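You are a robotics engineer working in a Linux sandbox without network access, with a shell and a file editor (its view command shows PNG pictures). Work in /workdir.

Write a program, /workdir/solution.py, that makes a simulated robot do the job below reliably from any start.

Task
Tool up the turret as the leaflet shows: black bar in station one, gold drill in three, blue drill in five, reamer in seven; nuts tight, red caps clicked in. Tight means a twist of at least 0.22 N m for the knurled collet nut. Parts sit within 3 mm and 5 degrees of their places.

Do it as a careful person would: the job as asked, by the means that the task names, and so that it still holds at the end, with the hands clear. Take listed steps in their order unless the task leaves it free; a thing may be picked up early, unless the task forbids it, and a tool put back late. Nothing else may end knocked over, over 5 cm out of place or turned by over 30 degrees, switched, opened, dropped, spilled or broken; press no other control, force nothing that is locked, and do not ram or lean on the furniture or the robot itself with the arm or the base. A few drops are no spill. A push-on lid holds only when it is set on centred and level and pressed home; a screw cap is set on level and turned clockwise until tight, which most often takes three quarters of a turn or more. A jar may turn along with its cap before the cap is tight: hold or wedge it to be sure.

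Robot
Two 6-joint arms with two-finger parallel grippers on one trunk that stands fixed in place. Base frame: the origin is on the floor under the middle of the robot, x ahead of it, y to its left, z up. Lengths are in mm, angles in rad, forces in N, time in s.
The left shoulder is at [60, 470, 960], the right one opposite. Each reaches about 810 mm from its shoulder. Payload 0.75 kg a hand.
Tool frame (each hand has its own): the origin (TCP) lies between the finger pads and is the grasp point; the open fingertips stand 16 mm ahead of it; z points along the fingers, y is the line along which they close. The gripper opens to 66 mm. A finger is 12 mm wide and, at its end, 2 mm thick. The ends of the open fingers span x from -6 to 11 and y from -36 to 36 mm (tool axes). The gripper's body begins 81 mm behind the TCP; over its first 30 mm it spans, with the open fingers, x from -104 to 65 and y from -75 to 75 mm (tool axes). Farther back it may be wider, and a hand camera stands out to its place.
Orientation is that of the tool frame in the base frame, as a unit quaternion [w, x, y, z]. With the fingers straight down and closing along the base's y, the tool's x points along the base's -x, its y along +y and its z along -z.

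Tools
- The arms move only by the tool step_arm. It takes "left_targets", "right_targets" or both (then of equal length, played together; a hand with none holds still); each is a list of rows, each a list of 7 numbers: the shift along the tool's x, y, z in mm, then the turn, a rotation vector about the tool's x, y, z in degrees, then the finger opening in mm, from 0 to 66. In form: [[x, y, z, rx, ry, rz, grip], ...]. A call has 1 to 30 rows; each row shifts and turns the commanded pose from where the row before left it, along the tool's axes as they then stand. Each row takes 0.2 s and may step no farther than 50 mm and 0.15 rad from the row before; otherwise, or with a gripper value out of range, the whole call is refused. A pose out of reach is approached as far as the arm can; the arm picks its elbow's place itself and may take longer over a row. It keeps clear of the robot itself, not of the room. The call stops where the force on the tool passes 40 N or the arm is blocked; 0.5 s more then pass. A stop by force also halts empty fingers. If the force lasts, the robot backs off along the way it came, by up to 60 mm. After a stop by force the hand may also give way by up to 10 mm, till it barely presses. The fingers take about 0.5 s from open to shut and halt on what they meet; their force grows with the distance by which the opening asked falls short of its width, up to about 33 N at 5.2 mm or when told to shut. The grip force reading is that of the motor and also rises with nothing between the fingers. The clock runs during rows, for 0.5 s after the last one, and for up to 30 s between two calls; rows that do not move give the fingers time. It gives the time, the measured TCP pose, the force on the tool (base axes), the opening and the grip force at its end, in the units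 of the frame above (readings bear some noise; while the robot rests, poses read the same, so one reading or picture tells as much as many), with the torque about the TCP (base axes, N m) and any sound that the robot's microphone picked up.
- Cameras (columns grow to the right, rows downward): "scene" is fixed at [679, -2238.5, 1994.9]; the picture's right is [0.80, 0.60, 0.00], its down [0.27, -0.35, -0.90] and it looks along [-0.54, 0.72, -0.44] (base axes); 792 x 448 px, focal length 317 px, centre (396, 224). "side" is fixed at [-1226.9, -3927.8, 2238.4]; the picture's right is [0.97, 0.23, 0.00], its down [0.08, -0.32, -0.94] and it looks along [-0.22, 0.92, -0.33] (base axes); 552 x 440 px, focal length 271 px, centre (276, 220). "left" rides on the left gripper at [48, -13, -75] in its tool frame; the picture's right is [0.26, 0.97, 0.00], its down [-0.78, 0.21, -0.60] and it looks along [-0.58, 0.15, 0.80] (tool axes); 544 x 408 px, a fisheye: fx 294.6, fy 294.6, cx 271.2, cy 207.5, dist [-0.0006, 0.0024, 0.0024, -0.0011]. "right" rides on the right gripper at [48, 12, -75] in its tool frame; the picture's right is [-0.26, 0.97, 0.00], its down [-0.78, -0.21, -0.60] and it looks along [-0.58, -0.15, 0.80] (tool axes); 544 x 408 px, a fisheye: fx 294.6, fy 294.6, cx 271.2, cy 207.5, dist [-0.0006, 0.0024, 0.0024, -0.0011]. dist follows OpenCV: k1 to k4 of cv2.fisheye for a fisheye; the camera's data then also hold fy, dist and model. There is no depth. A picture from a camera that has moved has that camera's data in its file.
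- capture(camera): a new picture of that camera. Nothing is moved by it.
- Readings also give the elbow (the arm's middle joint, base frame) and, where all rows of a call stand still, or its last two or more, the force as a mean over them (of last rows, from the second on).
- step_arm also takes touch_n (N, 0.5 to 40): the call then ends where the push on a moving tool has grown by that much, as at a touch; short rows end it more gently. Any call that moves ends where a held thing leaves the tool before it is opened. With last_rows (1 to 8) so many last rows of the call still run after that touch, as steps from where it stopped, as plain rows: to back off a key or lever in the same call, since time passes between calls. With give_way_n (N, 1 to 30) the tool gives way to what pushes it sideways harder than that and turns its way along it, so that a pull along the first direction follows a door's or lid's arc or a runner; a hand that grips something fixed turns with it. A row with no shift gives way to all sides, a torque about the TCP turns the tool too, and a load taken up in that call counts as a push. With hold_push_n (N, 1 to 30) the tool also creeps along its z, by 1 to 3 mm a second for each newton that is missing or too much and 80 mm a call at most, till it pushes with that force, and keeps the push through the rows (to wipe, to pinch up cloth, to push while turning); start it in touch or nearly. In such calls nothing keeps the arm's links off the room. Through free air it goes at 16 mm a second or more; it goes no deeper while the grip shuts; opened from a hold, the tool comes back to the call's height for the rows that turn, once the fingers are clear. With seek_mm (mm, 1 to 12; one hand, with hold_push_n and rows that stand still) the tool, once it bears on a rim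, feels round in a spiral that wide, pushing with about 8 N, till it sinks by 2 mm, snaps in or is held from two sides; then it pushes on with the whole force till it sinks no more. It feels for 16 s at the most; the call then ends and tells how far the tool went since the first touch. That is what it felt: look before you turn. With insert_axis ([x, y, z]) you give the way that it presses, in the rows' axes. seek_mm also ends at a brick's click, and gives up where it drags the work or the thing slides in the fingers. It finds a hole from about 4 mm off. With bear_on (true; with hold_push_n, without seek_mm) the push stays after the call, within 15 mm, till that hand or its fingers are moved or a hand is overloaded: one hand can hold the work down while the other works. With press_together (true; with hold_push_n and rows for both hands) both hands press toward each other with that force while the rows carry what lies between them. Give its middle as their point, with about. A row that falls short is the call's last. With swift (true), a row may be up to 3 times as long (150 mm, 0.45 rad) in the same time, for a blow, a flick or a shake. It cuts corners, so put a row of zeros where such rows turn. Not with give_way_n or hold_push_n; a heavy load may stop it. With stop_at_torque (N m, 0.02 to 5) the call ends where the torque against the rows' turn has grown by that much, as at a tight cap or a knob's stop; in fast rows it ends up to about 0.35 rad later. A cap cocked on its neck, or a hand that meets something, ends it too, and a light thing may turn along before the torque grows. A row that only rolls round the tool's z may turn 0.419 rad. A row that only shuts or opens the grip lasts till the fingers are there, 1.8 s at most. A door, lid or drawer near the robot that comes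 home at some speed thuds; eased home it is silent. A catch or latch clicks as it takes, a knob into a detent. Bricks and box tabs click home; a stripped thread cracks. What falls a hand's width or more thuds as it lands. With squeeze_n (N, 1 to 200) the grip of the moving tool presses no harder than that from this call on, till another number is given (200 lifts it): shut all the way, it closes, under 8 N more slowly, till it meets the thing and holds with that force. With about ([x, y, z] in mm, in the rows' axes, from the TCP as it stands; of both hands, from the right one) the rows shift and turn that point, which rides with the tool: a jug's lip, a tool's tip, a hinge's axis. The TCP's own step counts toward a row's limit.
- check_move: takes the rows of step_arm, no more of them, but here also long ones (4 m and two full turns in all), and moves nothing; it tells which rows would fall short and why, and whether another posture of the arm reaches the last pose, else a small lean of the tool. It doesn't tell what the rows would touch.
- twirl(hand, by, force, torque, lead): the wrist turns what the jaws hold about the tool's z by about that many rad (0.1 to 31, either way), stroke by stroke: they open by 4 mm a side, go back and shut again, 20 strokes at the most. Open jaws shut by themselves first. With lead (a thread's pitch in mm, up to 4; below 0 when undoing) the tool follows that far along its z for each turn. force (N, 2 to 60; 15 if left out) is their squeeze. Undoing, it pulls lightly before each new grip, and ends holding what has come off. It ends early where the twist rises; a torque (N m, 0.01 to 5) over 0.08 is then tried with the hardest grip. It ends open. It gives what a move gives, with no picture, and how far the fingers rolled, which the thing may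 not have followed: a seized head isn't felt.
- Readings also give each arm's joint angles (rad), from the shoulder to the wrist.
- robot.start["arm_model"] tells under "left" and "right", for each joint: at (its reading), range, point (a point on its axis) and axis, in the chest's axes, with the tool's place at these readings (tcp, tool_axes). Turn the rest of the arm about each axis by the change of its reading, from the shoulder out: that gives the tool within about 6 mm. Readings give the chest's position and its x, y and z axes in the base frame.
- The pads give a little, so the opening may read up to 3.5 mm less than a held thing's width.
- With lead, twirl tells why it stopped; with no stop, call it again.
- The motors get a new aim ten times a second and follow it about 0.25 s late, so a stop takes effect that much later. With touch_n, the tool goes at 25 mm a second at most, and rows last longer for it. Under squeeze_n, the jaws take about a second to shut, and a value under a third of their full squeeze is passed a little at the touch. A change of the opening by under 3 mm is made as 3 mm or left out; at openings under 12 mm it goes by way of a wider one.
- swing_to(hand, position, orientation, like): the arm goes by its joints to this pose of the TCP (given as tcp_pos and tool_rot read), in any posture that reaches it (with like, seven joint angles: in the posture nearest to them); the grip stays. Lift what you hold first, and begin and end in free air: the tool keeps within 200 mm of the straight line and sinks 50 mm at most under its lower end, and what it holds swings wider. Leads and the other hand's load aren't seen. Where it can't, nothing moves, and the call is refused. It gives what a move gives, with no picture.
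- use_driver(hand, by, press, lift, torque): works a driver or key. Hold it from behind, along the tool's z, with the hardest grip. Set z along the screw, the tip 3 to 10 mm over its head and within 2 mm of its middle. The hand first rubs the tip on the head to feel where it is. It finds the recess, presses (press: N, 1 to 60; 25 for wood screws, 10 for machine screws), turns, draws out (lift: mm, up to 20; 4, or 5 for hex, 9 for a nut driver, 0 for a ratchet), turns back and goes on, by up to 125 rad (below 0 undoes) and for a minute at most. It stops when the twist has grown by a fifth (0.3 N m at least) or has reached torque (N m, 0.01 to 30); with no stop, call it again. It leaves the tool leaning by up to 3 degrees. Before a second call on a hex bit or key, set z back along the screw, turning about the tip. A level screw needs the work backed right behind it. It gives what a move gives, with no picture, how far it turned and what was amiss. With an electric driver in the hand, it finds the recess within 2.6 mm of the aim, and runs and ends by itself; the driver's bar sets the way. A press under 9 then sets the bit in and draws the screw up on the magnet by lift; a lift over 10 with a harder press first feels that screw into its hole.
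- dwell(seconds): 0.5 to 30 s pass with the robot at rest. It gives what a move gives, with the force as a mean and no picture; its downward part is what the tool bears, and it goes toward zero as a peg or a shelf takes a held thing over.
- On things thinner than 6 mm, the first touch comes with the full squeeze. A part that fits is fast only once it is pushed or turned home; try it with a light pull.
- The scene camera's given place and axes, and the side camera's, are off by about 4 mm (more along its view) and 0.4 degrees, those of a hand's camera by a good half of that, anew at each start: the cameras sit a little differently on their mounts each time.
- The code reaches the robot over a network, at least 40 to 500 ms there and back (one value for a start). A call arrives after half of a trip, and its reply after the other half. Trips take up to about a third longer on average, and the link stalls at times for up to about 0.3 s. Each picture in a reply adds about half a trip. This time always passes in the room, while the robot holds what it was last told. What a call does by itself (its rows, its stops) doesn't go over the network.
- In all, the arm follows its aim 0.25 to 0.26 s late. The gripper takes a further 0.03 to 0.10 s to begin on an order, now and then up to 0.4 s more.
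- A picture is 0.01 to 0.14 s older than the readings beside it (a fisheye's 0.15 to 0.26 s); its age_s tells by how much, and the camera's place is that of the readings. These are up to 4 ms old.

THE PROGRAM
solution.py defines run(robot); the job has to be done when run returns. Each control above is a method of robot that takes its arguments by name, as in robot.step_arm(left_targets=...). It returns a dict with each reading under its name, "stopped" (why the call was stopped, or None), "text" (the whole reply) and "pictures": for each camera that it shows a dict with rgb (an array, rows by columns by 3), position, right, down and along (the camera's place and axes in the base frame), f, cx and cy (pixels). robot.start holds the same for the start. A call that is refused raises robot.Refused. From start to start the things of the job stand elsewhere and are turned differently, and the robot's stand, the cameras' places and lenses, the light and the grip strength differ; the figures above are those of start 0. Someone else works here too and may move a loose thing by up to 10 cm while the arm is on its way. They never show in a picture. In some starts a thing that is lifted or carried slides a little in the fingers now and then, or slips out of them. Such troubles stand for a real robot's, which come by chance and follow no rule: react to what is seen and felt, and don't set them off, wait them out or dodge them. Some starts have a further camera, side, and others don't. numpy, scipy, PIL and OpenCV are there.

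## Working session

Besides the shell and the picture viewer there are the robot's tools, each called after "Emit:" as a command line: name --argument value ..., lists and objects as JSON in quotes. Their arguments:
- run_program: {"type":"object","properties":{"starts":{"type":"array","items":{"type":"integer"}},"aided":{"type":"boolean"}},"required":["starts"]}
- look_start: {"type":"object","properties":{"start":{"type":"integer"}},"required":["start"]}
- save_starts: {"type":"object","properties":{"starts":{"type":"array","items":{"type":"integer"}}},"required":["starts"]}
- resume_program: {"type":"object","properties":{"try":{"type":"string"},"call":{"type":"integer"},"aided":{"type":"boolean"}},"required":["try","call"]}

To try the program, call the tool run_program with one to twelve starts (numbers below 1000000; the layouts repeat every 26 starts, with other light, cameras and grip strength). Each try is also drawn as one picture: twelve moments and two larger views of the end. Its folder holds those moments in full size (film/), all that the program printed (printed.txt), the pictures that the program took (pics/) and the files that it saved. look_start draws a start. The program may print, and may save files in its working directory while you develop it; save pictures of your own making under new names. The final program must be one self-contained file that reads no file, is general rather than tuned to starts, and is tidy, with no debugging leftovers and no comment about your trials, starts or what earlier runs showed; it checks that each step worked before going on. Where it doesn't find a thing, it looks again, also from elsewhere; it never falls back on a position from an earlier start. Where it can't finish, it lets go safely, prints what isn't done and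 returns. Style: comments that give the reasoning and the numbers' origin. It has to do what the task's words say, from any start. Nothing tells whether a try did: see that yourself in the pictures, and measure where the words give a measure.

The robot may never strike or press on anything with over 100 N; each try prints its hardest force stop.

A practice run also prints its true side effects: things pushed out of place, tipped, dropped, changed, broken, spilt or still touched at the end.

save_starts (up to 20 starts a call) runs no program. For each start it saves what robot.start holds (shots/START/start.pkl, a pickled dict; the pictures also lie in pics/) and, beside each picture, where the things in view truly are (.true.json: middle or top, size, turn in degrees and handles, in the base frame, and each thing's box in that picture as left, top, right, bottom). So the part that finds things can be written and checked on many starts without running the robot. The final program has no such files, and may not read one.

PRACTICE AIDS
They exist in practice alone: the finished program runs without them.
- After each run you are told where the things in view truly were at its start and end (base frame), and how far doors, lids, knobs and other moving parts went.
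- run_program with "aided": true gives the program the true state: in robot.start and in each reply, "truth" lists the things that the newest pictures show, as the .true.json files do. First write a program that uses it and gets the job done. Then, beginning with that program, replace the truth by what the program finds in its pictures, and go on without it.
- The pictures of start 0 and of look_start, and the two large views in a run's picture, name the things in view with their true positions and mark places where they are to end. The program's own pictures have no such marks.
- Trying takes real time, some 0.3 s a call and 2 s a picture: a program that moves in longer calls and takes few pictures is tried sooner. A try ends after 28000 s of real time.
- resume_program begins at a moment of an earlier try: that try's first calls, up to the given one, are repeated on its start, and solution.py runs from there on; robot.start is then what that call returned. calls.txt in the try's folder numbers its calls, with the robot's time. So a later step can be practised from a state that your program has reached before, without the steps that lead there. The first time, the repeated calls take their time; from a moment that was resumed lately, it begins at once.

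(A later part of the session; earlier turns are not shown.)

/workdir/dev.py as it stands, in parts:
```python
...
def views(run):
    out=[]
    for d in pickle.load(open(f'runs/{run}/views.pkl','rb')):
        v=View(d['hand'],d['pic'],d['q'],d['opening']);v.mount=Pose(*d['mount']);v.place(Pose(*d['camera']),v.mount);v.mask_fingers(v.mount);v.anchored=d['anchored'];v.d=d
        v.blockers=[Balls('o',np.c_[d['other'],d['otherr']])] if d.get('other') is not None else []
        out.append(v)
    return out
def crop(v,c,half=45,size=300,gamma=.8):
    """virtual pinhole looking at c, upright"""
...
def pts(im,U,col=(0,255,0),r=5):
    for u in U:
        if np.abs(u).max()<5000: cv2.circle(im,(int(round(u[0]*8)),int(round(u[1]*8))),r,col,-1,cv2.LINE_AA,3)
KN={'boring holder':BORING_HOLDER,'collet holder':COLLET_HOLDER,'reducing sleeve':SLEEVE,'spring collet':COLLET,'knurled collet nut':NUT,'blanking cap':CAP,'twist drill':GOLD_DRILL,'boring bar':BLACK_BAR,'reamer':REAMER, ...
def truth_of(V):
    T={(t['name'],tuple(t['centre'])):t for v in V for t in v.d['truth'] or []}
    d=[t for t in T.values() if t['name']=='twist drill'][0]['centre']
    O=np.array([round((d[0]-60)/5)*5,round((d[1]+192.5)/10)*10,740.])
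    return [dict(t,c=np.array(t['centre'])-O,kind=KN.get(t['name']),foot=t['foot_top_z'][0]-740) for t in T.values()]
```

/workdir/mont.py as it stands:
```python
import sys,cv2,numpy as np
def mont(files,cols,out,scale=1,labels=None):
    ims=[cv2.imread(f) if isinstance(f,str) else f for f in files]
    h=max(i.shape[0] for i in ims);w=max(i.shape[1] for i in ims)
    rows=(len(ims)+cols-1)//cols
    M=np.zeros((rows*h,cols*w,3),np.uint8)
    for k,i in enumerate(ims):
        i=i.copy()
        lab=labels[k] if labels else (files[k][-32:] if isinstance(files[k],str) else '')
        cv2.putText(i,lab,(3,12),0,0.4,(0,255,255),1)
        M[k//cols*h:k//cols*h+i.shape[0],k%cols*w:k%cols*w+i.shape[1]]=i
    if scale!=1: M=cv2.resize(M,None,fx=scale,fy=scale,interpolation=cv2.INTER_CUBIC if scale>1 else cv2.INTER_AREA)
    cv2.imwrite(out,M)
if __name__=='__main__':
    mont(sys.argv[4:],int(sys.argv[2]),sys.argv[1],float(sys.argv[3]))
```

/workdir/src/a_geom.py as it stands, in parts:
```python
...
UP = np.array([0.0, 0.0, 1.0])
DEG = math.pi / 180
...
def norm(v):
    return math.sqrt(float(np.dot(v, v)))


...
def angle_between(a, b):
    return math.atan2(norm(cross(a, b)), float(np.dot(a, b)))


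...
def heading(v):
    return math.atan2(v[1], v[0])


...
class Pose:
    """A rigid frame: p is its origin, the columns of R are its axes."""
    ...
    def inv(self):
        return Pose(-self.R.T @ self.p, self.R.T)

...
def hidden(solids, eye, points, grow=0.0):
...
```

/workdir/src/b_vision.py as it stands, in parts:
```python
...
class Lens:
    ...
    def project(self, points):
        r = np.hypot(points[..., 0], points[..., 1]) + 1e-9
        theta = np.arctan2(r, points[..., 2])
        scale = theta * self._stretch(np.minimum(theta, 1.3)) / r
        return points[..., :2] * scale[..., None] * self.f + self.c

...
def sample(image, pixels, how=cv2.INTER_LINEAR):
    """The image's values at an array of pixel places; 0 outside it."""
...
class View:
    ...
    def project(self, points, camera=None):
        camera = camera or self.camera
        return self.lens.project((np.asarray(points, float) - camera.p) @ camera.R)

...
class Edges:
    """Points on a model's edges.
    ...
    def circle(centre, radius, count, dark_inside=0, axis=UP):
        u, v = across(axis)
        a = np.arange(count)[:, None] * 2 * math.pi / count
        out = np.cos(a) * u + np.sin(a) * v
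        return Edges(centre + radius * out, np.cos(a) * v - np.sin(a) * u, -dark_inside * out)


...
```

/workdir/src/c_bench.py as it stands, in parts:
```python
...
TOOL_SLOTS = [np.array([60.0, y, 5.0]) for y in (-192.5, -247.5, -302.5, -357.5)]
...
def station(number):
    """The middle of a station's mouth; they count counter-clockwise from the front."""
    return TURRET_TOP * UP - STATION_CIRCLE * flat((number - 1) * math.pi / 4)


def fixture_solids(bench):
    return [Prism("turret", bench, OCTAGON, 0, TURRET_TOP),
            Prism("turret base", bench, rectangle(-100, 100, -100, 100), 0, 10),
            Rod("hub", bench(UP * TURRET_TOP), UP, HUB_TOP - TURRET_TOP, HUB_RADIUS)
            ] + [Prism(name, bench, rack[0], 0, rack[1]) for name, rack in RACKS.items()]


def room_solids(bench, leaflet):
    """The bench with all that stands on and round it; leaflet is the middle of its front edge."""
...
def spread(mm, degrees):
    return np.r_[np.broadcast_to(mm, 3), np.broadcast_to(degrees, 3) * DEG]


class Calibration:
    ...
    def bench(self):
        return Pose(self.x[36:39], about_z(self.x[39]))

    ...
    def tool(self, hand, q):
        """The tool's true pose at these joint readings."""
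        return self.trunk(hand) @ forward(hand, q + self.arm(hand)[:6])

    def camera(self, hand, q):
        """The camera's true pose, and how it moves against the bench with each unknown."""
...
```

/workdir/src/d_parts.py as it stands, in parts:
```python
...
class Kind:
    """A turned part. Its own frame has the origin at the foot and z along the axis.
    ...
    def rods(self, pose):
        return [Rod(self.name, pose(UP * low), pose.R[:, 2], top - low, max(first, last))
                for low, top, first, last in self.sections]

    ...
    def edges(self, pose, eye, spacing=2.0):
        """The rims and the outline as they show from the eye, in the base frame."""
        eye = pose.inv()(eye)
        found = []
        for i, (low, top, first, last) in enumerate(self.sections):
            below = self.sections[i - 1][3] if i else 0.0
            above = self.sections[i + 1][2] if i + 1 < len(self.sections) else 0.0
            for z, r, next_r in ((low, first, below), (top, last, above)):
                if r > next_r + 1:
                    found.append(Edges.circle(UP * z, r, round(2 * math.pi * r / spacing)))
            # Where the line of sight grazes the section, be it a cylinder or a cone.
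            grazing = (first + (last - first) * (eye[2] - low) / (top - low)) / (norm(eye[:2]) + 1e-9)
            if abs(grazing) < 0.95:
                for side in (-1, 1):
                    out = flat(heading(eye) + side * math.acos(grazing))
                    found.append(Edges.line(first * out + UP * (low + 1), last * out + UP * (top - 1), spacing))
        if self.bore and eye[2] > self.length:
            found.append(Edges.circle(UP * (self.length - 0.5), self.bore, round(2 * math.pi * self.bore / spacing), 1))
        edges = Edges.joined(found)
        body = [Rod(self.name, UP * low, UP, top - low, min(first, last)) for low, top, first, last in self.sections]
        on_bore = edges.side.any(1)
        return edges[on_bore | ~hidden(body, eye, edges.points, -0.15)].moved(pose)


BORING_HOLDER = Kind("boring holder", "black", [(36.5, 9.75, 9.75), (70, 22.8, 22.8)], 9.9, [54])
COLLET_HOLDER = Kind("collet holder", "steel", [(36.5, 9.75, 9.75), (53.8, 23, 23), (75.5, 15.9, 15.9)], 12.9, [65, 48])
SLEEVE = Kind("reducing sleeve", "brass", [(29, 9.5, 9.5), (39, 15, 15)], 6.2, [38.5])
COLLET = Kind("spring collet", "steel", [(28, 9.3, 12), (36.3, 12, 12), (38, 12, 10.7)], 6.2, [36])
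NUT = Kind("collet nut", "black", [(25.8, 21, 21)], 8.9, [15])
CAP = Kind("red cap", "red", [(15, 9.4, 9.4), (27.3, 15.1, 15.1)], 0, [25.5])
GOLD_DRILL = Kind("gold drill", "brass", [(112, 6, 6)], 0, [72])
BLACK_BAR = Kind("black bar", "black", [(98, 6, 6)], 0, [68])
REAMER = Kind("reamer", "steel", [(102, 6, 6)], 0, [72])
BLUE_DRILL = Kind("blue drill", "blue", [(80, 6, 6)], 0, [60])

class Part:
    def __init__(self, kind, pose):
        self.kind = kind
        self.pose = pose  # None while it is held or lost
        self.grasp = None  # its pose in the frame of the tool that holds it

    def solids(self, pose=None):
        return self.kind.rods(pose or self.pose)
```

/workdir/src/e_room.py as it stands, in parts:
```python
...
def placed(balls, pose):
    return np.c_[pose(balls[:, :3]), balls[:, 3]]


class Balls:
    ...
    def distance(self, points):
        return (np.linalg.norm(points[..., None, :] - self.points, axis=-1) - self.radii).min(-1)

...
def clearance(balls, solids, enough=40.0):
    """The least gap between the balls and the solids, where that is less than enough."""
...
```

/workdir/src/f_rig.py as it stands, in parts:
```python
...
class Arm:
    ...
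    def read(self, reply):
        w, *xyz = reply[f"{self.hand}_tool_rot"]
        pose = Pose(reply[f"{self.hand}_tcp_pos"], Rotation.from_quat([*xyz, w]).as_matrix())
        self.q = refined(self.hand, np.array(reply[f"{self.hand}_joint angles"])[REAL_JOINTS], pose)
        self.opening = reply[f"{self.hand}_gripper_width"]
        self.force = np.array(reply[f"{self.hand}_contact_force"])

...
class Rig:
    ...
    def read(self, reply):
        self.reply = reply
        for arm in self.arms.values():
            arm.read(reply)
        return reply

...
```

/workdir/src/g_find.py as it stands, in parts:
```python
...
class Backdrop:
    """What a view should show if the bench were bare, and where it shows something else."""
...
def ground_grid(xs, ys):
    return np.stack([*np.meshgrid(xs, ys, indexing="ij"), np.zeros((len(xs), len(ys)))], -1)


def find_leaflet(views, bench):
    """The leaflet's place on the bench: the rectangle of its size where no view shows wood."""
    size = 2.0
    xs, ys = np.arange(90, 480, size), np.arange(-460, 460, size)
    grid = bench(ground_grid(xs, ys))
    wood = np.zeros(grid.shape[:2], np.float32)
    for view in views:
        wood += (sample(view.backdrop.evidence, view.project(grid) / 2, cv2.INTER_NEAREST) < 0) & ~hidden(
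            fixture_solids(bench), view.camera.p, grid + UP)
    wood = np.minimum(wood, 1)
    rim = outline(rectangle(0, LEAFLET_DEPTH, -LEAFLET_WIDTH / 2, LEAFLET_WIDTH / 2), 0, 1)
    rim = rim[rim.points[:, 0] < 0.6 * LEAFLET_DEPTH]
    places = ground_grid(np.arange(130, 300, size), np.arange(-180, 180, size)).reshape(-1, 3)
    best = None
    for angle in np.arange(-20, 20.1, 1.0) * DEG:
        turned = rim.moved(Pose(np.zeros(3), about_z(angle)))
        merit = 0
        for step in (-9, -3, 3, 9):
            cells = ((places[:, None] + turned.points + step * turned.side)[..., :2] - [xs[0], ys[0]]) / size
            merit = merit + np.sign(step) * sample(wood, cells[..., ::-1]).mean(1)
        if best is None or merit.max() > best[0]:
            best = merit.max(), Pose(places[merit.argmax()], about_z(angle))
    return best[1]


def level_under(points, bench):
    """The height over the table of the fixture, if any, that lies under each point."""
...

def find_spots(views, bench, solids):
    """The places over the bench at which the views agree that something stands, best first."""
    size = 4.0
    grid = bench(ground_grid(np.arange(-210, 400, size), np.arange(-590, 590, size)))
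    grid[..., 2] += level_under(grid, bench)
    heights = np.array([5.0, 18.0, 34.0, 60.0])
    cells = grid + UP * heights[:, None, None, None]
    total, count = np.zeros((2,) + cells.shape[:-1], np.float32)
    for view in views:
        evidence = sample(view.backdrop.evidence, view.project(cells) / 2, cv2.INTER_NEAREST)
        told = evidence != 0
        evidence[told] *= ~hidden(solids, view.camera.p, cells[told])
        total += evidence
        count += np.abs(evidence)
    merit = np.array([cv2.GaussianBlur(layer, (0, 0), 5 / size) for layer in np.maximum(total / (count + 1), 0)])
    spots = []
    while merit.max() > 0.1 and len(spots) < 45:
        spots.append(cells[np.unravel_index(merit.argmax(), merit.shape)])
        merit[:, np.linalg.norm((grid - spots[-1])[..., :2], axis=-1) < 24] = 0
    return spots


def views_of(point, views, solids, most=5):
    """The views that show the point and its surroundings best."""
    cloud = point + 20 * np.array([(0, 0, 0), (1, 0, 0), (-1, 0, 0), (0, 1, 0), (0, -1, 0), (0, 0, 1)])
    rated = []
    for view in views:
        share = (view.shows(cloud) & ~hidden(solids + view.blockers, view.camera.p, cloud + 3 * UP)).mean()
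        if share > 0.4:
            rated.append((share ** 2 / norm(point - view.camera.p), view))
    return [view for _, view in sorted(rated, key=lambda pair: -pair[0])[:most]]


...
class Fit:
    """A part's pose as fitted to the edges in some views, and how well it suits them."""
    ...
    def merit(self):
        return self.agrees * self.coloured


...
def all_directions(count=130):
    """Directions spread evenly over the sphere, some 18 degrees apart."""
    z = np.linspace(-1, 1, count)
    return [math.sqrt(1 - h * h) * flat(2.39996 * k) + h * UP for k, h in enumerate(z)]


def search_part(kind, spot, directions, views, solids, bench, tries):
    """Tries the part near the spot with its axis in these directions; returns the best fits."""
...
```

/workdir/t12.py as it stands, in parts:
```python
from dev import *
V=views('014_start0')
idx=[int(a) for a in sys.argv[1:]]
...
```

```bash
cd /workdir && python3 - <<'E'
s=open('src/g_find.py').read()
a=s.index('def find_spots');b=s.index('def views_of')
s=s[:a]+'''class Clutter:
    """Cells over the bench, rated by how well the views agree that something stands there."""

    def __init__(self, views, bench, solids, centre, reach):
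        size = 4.0
        x, y, _ = bench.inv()(centre)
        grid = bench(ground_grid(np.arange(max(-210, x - reach), min(400, x + reach), size),
                                 np.arange(max(-590, y - reach), min(590, y + reach), size)))
        grid[..., 2] += level_under(grid, bench)
        self.cells = grid + UP * np.array([5.0, 18.0, 34.0, 60.0])[:, None, None, None]
        total, count = np.zeros((2,) + self.cells.shape[:-1], np.float32)
        for view in views:
            evidence = sample(view.backdrop.evidence, view.project(self.cells) / 2, cv2.INTER_NEAREST)
            told = evidence != 0
            evidence[told] *= ~hidden(solids, view.camera.p, self.cells[told])
            total += evidence
            count += np.abs(evidence)
        self.merit = np.array([cv2.GaussianBlur(layer, (0, 0), 5 / size) for layer in np.maximum(total / (count + 1), 0)])

    def strike_off(self, solids):
        for solid in solids:
            self.merit[solid.distance(self.cells) < 14] = 0

    def spots(self, most):
        """The best places, one by one."""
        for _ in range(most):
            if self.merit.max() < 0.1:
                return
            spot = self.cells[np.unravel_index(self.merit.argmax(), self.merit.shape)]
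            self.merit[:, np.linalg.norm((self.cells[0] - spot)[..., :2], axis=-1) < 24] = 0
            yield spot


'''+s[b:]
s=s.replace('''    places = ground_grid(np.arange(130, 300, size), np.arange(-180, 180, size)).reshape(-1, 3)
    best = None
    for angle in np.arange(-20, 20.1, 1.0) * DEG:''','''    places = ground_grid(np.arange(130, 300, 3.0), np.arange(-180, 180, 5.0)).reshape(-1, 3)
    best = None
    for angle in np.arange(-21, 22, 1.5) * DEG:''')
s+='''

def overlaps(kind, pose, solids):
    return clearance(placed(kind.balls, pose), solids, 0.0) < -4


SURE = 0.53  # the merit of a part in its true pose is 0.6 to 0.85; that of anything else stays under 0.45


def find_parts(wanted, views, bench, solids, centre=None, reach=700.0, upright_only=False):
    """Finds as many of the wanted kinds as it can, where no solid is as yet; returns their fits.

    Most parts stand upright, which is quick to try. What is left over is then tried in any pose.
    """
    wanted, solids, found, doubtful = list(wanted), list(solids), [], []
    clutter = Clutter(views, bench, solids, bench.p if centre is None else centre, reach)
    clutter.strike_off(solid for solid in solids if isinstance(solid, Rod))

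    def take_best(spot, directions, tries):
        near = views_of(spot, views, solids, 5 if tries == 1 else 4)
        fits = [fit for kind in dict.fromkeys(wanted) if near
                for fit in search_part(kind, spot, directions, near, solids, bench, tries)
                if fit.merit > SURE and not overlaps(kind, fit.pose, solids)]
        if fits:
            best = max(fits, key=lambda fit: fit.merit)
            found.append(best)
            wanted.remove(best.kind)
            solids.extend(best.kind.rods(best.pose))
            clutter.strike_off(best.kind.rods(best.pose))
        return bool(fits)

    for spot in clutter.spots(50):
        if wanted and not take_best(spot, [UP], 1):
            doubtful.append(spot)
    for spot in [] if upright_only else doubtful[:12]:
        if wanted and all(rod.distance(spot) > 10 for rod in solids if isinstance(rod, Rod)):
            take_best(spot, all_directions(), 6)
    return found


def find_tools(wanted, views, bench, solids):
    """The fits of those tools that stand in their rack."""
    doubt, fits, found = np.diag(spread([1, 1, 0.5], 2) ** 2), [], []
    for slot in TOOL_SLOTS:
        pose = bench @ Pose(slot)
        near = views_of(pose(60 * UP), views, solids)
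        fits += [Fit(kind, pose, doubt, near, solids, (3, 2)) for kind in wanted if near]
    for fit in sorted(fits, key=lambda fit: -fit.merit):
        if fit.merit > 0.35 and all(fit.kind is not other.kind and norm(fit.pose.p - other.pose.p) > 20 for other in found):
            found.append(fit)
    return found
'''
open('src/g_find.py','w').write(s)
s=open('src/d_parts.py').read()
s=s.replace('''

class Part:''','''TOOLS = [GOLD_DRILL, BLACK_BAR, REAMER, BLUE_DRILL]
KIT = 4 * [CAP] + 2 * [COLLET_HOLDER, COLLET, NUT, BORING_HOLDER, SLEEVE] + TOOLS


class Part:''')
open('src/d_parts.py','w').write(s)
E
cat > t16.py <<'E'
from dev import *
B=Pose(np.zeros(3))
def prep(V):
    for v in V: v.backdrop=Backdrop(v,B,fixture_solids(B))
    lf=find_leaflet(V,B);sol=room_solids(B,lf)
    for v in V: v.backdrop=Backdrop(v,B,sol)
    w=np.median([v.backdrop.wood for v in V if v.backdrop.wood is not None],0)
    for v in V:
        if v.backdrop.wood is None: v.backdrop.wood=w
    return lf,sol
if __name__=='__main__':
  for run in sys.argv[1:]:
    V=views(run);T=truth_of(V);t0=time.time()
    lf,sol=prep(V);t=[t for t in T if t['name']=='leaflet'][0]
    print(run,'leaflet',(lf([96.5,0,0])-t['c'])[:2],heading(lf.R[:,0])/DEG-90-t['yaw'],'%.0fs'%(time.time()-t0))
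    F=find_tools(TOOLS,V,B,sol);sol=sol+[r for f in F for r in f.kind.rods(f.pose)]
    F+=find_parts([k for k in KIT if k not in TOOLS],V,B,sol)
    out=[]
    for f in F:
        t=min((t for t in T if t['kind'] is f.kind),key=lambda t:norm(t['c']-f.middle));tl=angle_between(f.pose.R[:,2],UP)/DEG
        out.append('%s %.2f e%.1f t%d/%d'%(f.kind.name[:8],f.merit,norm(t['c']-f.middle),tl,t['tilt']))
    print('  ',len(F),'%.0fs'%(time.time()-t0),' | '.join(out))
    pickle.dump(dict(lf=(lf.p,lf.R),parts=[(f.kind.name,f.pose.p,f.pose.R) for f in F],bench=V[-1].d['bench']),open(f'runs/{run}/found.pkl','wb'))
E
python3 t16.py 021_start1 021_start24 021_start2 021_start3
```

```text
021_start1 leaflet [ 2.67 -1.4 ] 0.5 11s
   17 28s reamer 0.72 e1.3 t0/0 | blue dri 0.62 e0.8 t0/0 | gold dri 0.58 e0.8 t0/0 | black ba 0.56 e1.3 t0/0 | collet h 0.65 e0.6 t2/0 | boring h 0.83 e0.4 t1/0 | red cap 0.82 e2.1 t0/0 | collet n 0.73 e1.1 t1/0 | reducing 0.80 e0.9 t0/0 | spring c 0.69 e1.8 t1/0 | red cap 0.81 e0.8 t3/0 | reducing 0.79 e0.6 t0/0 | collet n 0.77 e0.8 t0/0 | boring h 0.76 e0.5 t0/0 | red cap 0.82 e0.9 t3/0 | spring c 0.72 e0.8 t1/0 | collet h 0.60 e1.1 t90/90
021_start24 leaflet [ 3.47 -0.47] 0.5 10s
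   17 28s reamer 0.75 e1.2 t0/0 | black ba 0.66 e1.2 t0/0 | blue dri 0.58 e0.2 t0/0 | gold dri 0.56 e1.0 t0/0 | boring h 0.78 e0.8 t1/0 | collet h 0.67 e0.8 t0/0 | reducing 0.81 e0.7 t1/0 | reducing 0.80 e0.4 t0/0 | red cap 0.76 e1.7 t1/0 | red cap 0.81 e1.0 t3/0 | red cap 0.78 e0.3 t5/0 | collet h 0.75 e0.3 t0/0 | collet n 0.73 e1.0 t1/0 | collet n 0.75 e0.4 t1/0 | red cap 0.80 e1.0 t3/0 | spring c 0.77 e0.9 t1/0 | spring c 0.64 e1.0 t2/0
021_start2 leaflet [ 4.47 -1.53] -0.5 10s
   18 18s reamer 0.80 e1.3 t0/0 | black ba 0.77 e1.2 t0/0 | blue dri 0.66 e0.5 t0/0 | gold dri 0.61 e1.1 t0/0 | red cap 0.85 e1.8 t1/0 | reducing 0.85 e0.7 t0/0 | collet n 0.68 e0.6 t0/0 | collet h 0.65 e0.6 t0/0 | reducing 0.81 e0.5 t0/0 | red cap 0.80 e1.7 t2/0 | boring h 0.82 e0.2 t1/0 | collet h 0.72 e1.2 t0/0 | spring c 0.76 e1.1 t0/0 | collet n 0.66 e0.6 t0/0 | red cap 0.80 e0.8 t3/0 | boring h 0.86 e0.4 t0/0 | spring c 0.78 e1.0 t1/0 | red cap 0.79 e1.1 t65/68
021_start3 leaflet [3.31 0.1 ] -1.0 9s
   18 14s reamer 0.79 e1.0 t0/0 | black ba 0.68 e1.4 t0/0 | blue dri 0.56 e1.0 t0/0 | gold dri 0.51 e0.8 t0/0 | collet h 0.72 e0.6 t0/0 | reducing 0.79 e0.5 t2/0 | collet n 0.84 e0.3 t0/0 | collet n 0.76 e1.9 t0/0 | red cap 0.78 e1.1 t5/0 | red cap 0.82 e0.5 t4/0 | boring h 0.82 e0.3 t0/0 | spring c 0.70 e0.4 t3/0 | boring h 0.79 e0.7 t1/0 | spring c 0.71 e0.9 t0/0 | reducing 0.74 e0.7 t1/0 | red cap 0.79 e0.9 t4/0 | red cap 0.80 e0.5 t3/0 | collet h 0.77 e2.2 t1/0
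```

```bash
cd /workdir && cat > t17.py <<'E'
from t16 import *
V=views('021_start24');T=truth_of(V);lf,sol=prep(V)
t=[t for t in T if t['tilt']>100][0];c=t['c'];ims=[]
for v in views_of(c,V,sol[:6],6):
    im,pr=crop(v,c,60,260,.6);ims.append(im)
    P=lf(np.array([[0,y,0] for y in np.arange(100,211,5)]+[[193*k,210,265*k] for k in np.arange(0,.4,.02)]));pts(im,pr(P))
near=views_of(c,V,sol,4)
for f in search_part(BORING_HOLDER,c*[1,1,0],all_directions(),near,sol,B,6): print(f.agrees,f.coloured,f.middle-c,f.pose.R[:,2],clearance(placed(f.kind.balls,f.pose),sol))
V=views('014_start0')
for i,p in ((9,(336-445,-212+80,0)),(13,(572-445,-239+80,0)),(12,station(2)-15*UP),(16,station(4)-13*UP)):
    v=V[i];f=Fit(CAP,Pose(p),np.diag(spread([2,2,.1],.1)**2),[v],fixture_solids(B));im,pr=crop(v,f.middle,24,260,.7);ims.append(im.copy());pts(im,pr(CAP.edges(f.pose,v.camera.p).points));ims.append(im)
mont(ims,6,'v/a.png',1,['']*len(ims))
E
python3 t17.py
```

```text
0.7984691203064241 0.6419753086419753 [ 0.43 -0.63  0.24] [ 0.46  0.13 -0.88] 1.7477661972902467
0.7965951994682025 0.6172839506172839 [ 0.5  -0.64  0.2 ] [ 0.46  0.13 -0.88] 1.7717190871612871
0.43943652744890194 1.0 [-8.84  5.63  1.73] [ 0.62 -0.08 -0.78] 3.6427827864899953
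0.41287702284984584 0.9053497942386831 [ 5.37 -0.04 -6.43] [-0.78  0.09  0.62] 1.9730399304109767
0.3014491537814824 0.9711934156378601 [-8.26  2.91 -2.44] [ 0.87 -0.13 -0.49] 3.7938922573352514
0.3869591763939522 1.0 [  4.31   3.68 -15.05] [-0.65 -0.03  0.76] -4.535262449224875
```

View /workdir/v/a.png

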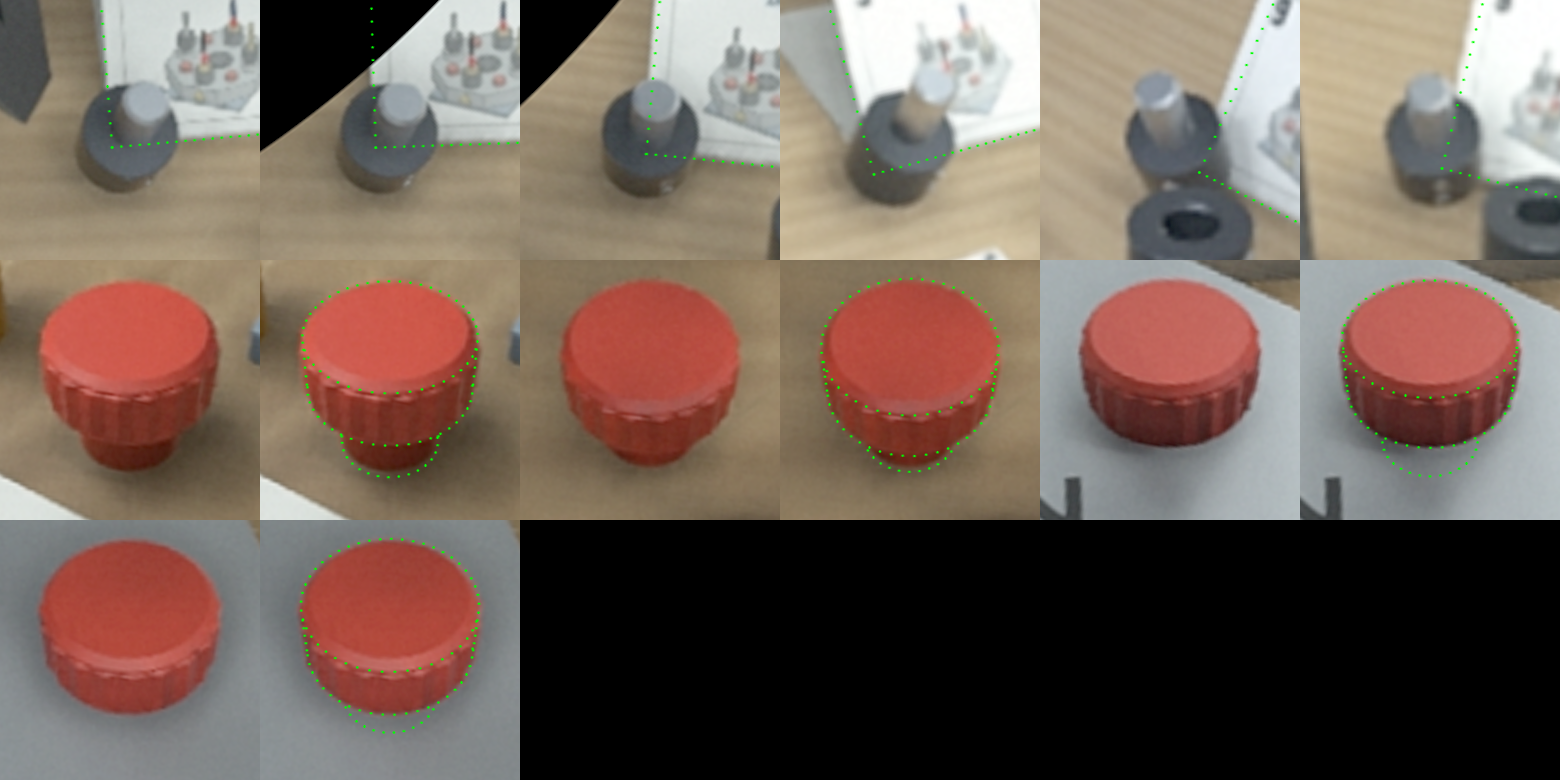

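```bash
cd /workdir && cat > t18.py <<'E'
from dev import *
ims=[];KK={k.name:k for k in KN.values()}
V=views('014_start0')
for i in (10,18,22,26,30,34,38):
    v=V[i];n,p,R=v.d['held'];k=KK[n];P=v.tool@Pose(p,R)
    im,pr=crop(v,P.p,20,220,.6);ims.append(im.copy());pts(im,pr(k.edges(P,v.camera.p).points),r=4);ims.append(im)
for i,k,p in ((20,COLLET_HOLDER,station(7)-36*UP),(24,COLLET,station(7)+14*UP),(32,BORING_HOLDER,station(1)-36*UP),(36,SLEEVE,station(1)+5.5*UP),(21,COLLET,(279-445,-319+80,0)),(17,COLLET_HOLDER,(322-445,358,0)),(33,SLEEVE,(286-445,-123,0))):
    v=V[i];f=Fit(k,Pose(p),np.diag(spread([2,2,.3],.1)**2),[v],fixture_solids(Pose(np.zeros(3))));im,pr=crop(v,f.pose(UP*k.length*.6),k.length*.4+10,220,.7);ims.append(im.copy());pts(im,pr(k.edges(f.pose,v.camera.p).points),r=4);ims.append(im);print(k.name,f.agrees,f.pose.p-p)
mont(ims,7+1,'v/a.png',1,['']*len(ims))
E
python3 t18.py
```

```text
collet holder 0.6172830448209671 [ 0.4  -0.53 -0.22]
spring collet 0.49618404632139845 [-0.08  0.69  0.07]
boring holder 0.8283438851793944 [ 0.05  0.03 -0.08]
reducing sleeve 0.5829106146060297 [-0.46 -0.55 -0.16]
spring collet 0.6791114963184035 [0.13 0.83 0.05]
collet holder 0.7151057608039443 [-0.81  0.27  0.26]
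reducing sleeve 0.7433908760516945 [-0.09 -0.35 -0.19]
```

View /workdir/v/a.png

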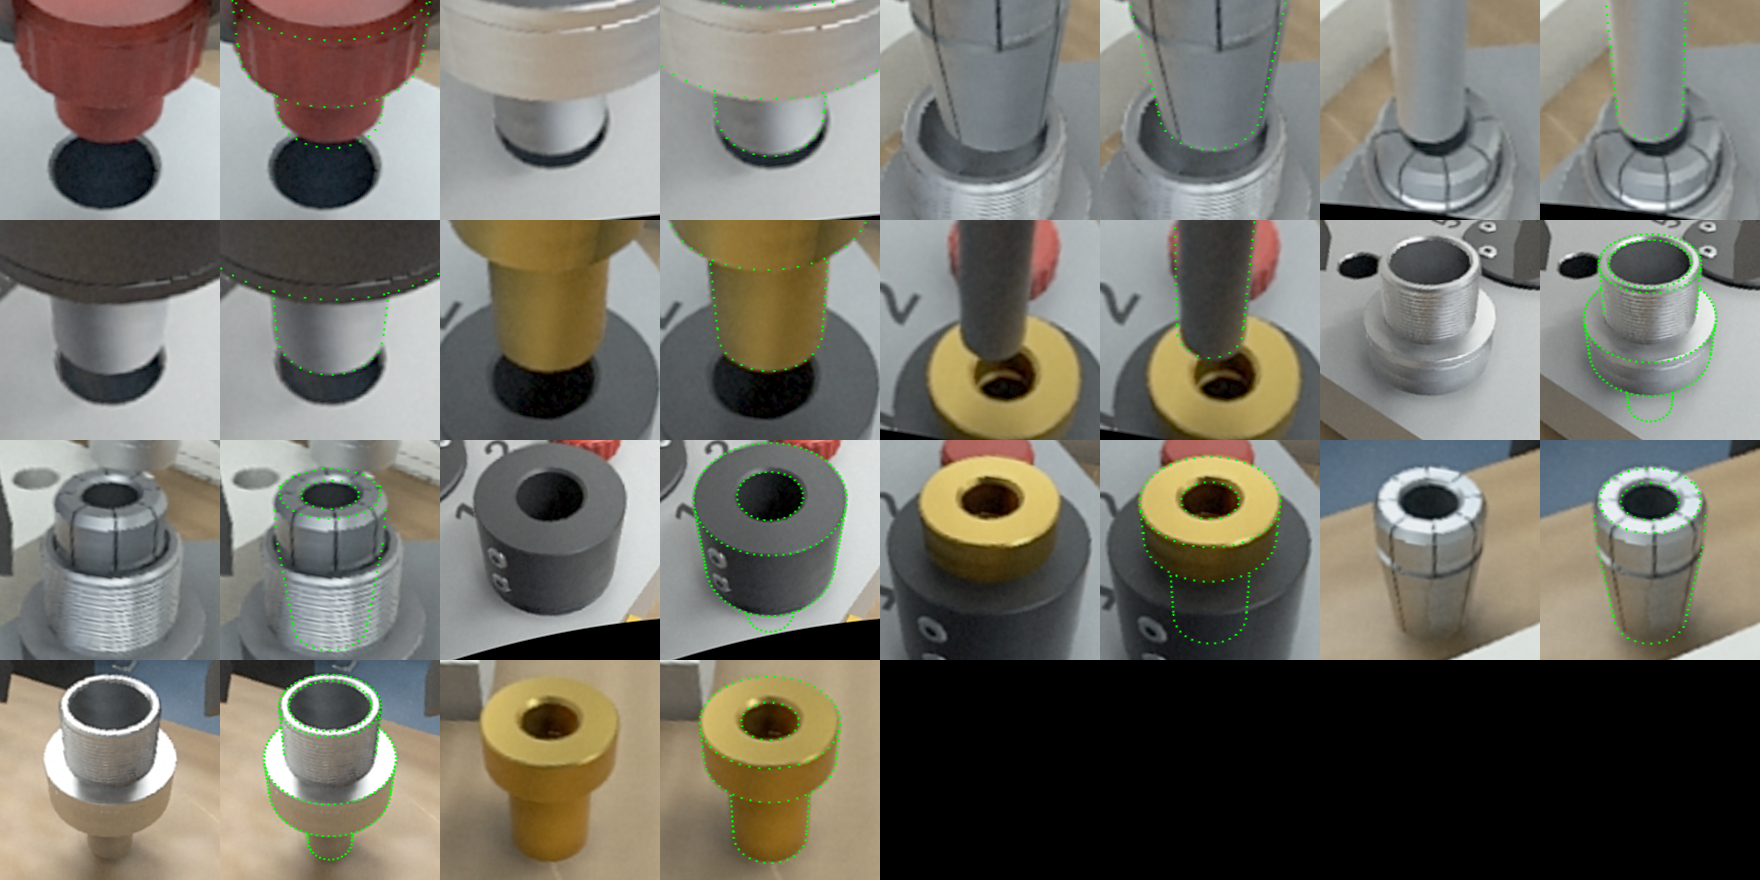

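```bash
cd /workdir && python3 - <<'E'
s=open('src/d_parts.py').read()
old=s[s.index("            below = self.sections[i - 1][3]"):s.index("            # Where the line of sight grazes")]
new='''            below = self.sections[i - 1][3] if i else 0.0
            above = self.sections[i + 1][2:] if i + 1 < len(self.sections) else (0.0, 0.0)
            # A rim shows where the part steps in, or where a chamfer begins.
            for z, r, next_r in ((low, first, below), (top, last, min(above))):
                if r > next_r + 1:
                    found.append(Edges.circle(UP * z, r, round(2 * math.pi * r / spacing)))
'''
s=s.replace(old,new).replace("if abs(grazing) < 0.95:","if abs(grazing) < 0.95 and top - low > 4:")
s=s.replace("Edges.circle(UP * (self.length - 0.5), self.bore","Edges.circle(UP * self.length, self.bore")
open('src/d_parts.py','w').write(s)
E
cat > t19.py <<'E'
from dev import *
B=Pose(np.zeros(3));fx=fixture_solids(B);I={}
for run in ('011_start0','014_start0','015_start0','016_start0','021_start1','021_start2','021_start3','021_start24'):
    V=views(run)
    try: T=truth_of(V)
    except Exception as e: T=truth_of(views('014_start0'))
    for t in T:
        if t['kind'] and t['tilt']<1 and t['foot']<1:
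            vs=[v for v in V if v.anchored and (not v.d['truth'] or any(tuple(u['centre'])==tuple(t['centre']) for u in v.d['truth']))]
            vs=[v for v in views_of(t['c'],vs,fx,4) if norm(v.camera.p-t['c'])<270]
            if len(vs)>=2: I.setdefault(t['kind'].name,[]).append((np.mean([norm(v.camera.p-t['c']) for v in vs]),Pose([*t['c'][:2],0]),vs))
D=np.diag(spread([2,2,.05],.05)**2)
M={'red cap':(lambda x:Kind('red cap','red',[(x[0],x[1],x[2]),(x[3],x[4],x[4]),(x[5],x[4],x[6])],0,[]),[15,8.7,9.4,26.2,15.1,28,13.5]),
'reducing sleeve':(lambda x:Kind('','',[(x[0],x[1],x[1]),(x[2],x[3],x[3])],x[4],[]),[29,9.5,39,15,6.6]),
'spring collet':(lambda x:Kind('','',[(x[0],x[1],x[2]),(x[3],x[2],x[2]),(x[4],x[2],x[5])],x[6],[]),[28,9.3,12,36.3,38,10.7,6.2]),
'collet nut':(lambda x:Kind('','',[(x[0],x[1],x[1])],x[2],[]),[25.8,21,8.9]),
'collet holder':(lambda x:Kind('','',[(x[0],x[1],x[1]),(x[2],x[3],x[3]),(x[4],x[5],x[5])],x[6],[]),[36.5,9.75,53.8,23,75.5,15.9,12.9]),
'boring holder':(lambda x:Kind('','',[(x[0],x[1],x[1]),(x[2],x[3],x[3])],x[4],[]),[36.5,9.75,70,22.8,9.9])}
for n in sys.argv[1:]:
    mk,x=M[n];x=np.array(x,float);inst=sorted(I[n],key=lambda a:a[0])[:6]
    def cost(x):
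        k=mk(x);return np.mean([Fit(k,p,D,vs,fx,(3,2)).agrees for _,p,vs in inst])
    c=c0=cost(x)
    for st in (.4,.2):
        for i in range(len(x)):
            for sg in (1,-1):
                for _ in range(3):
                    y=x.copy();y[i]+=sg*st;d=cost(y)
                    if d>c+.002: x,c=y,d
                    else: break
    print(n,[int(a[0]) for a in inst],'%.3f -> %.3f'%(c0,c),x)
E
(python3 t19.py 'red cap' 'reducing sleeve' 'collet nut' &  python3 t19.py 'spring collet' 'collet holder' 'boring holder'; wait)
```

```text
spring collet [141, 180] 0.323 -> 0.480 [27.8  8.1 10.8 36.3 36.2 11.3  6.2]
collet holder [156, 247] 0.432 -> 0.461 [36.5   9.75 53.4  23.2  75.1  15.5  12.5 ]
boring holder [162] 0.358 -> 0.379 [36.7   9.75 71.2  22.8   9.9 ]
red cap [146, 181, 215, 215, 230, 246] 0.594 -> 0.666 [14.   9.1  9.4 25.8 15.3 27.2 13.5]
reducing sleeve [131, 213, 240] 0.633 -> 0.668 [28.4  9.7 38.6 14.8  6.2]
collet nut [135, 209, 231] 0.539 -> 0.623 [24.  21.2  8.9]
```

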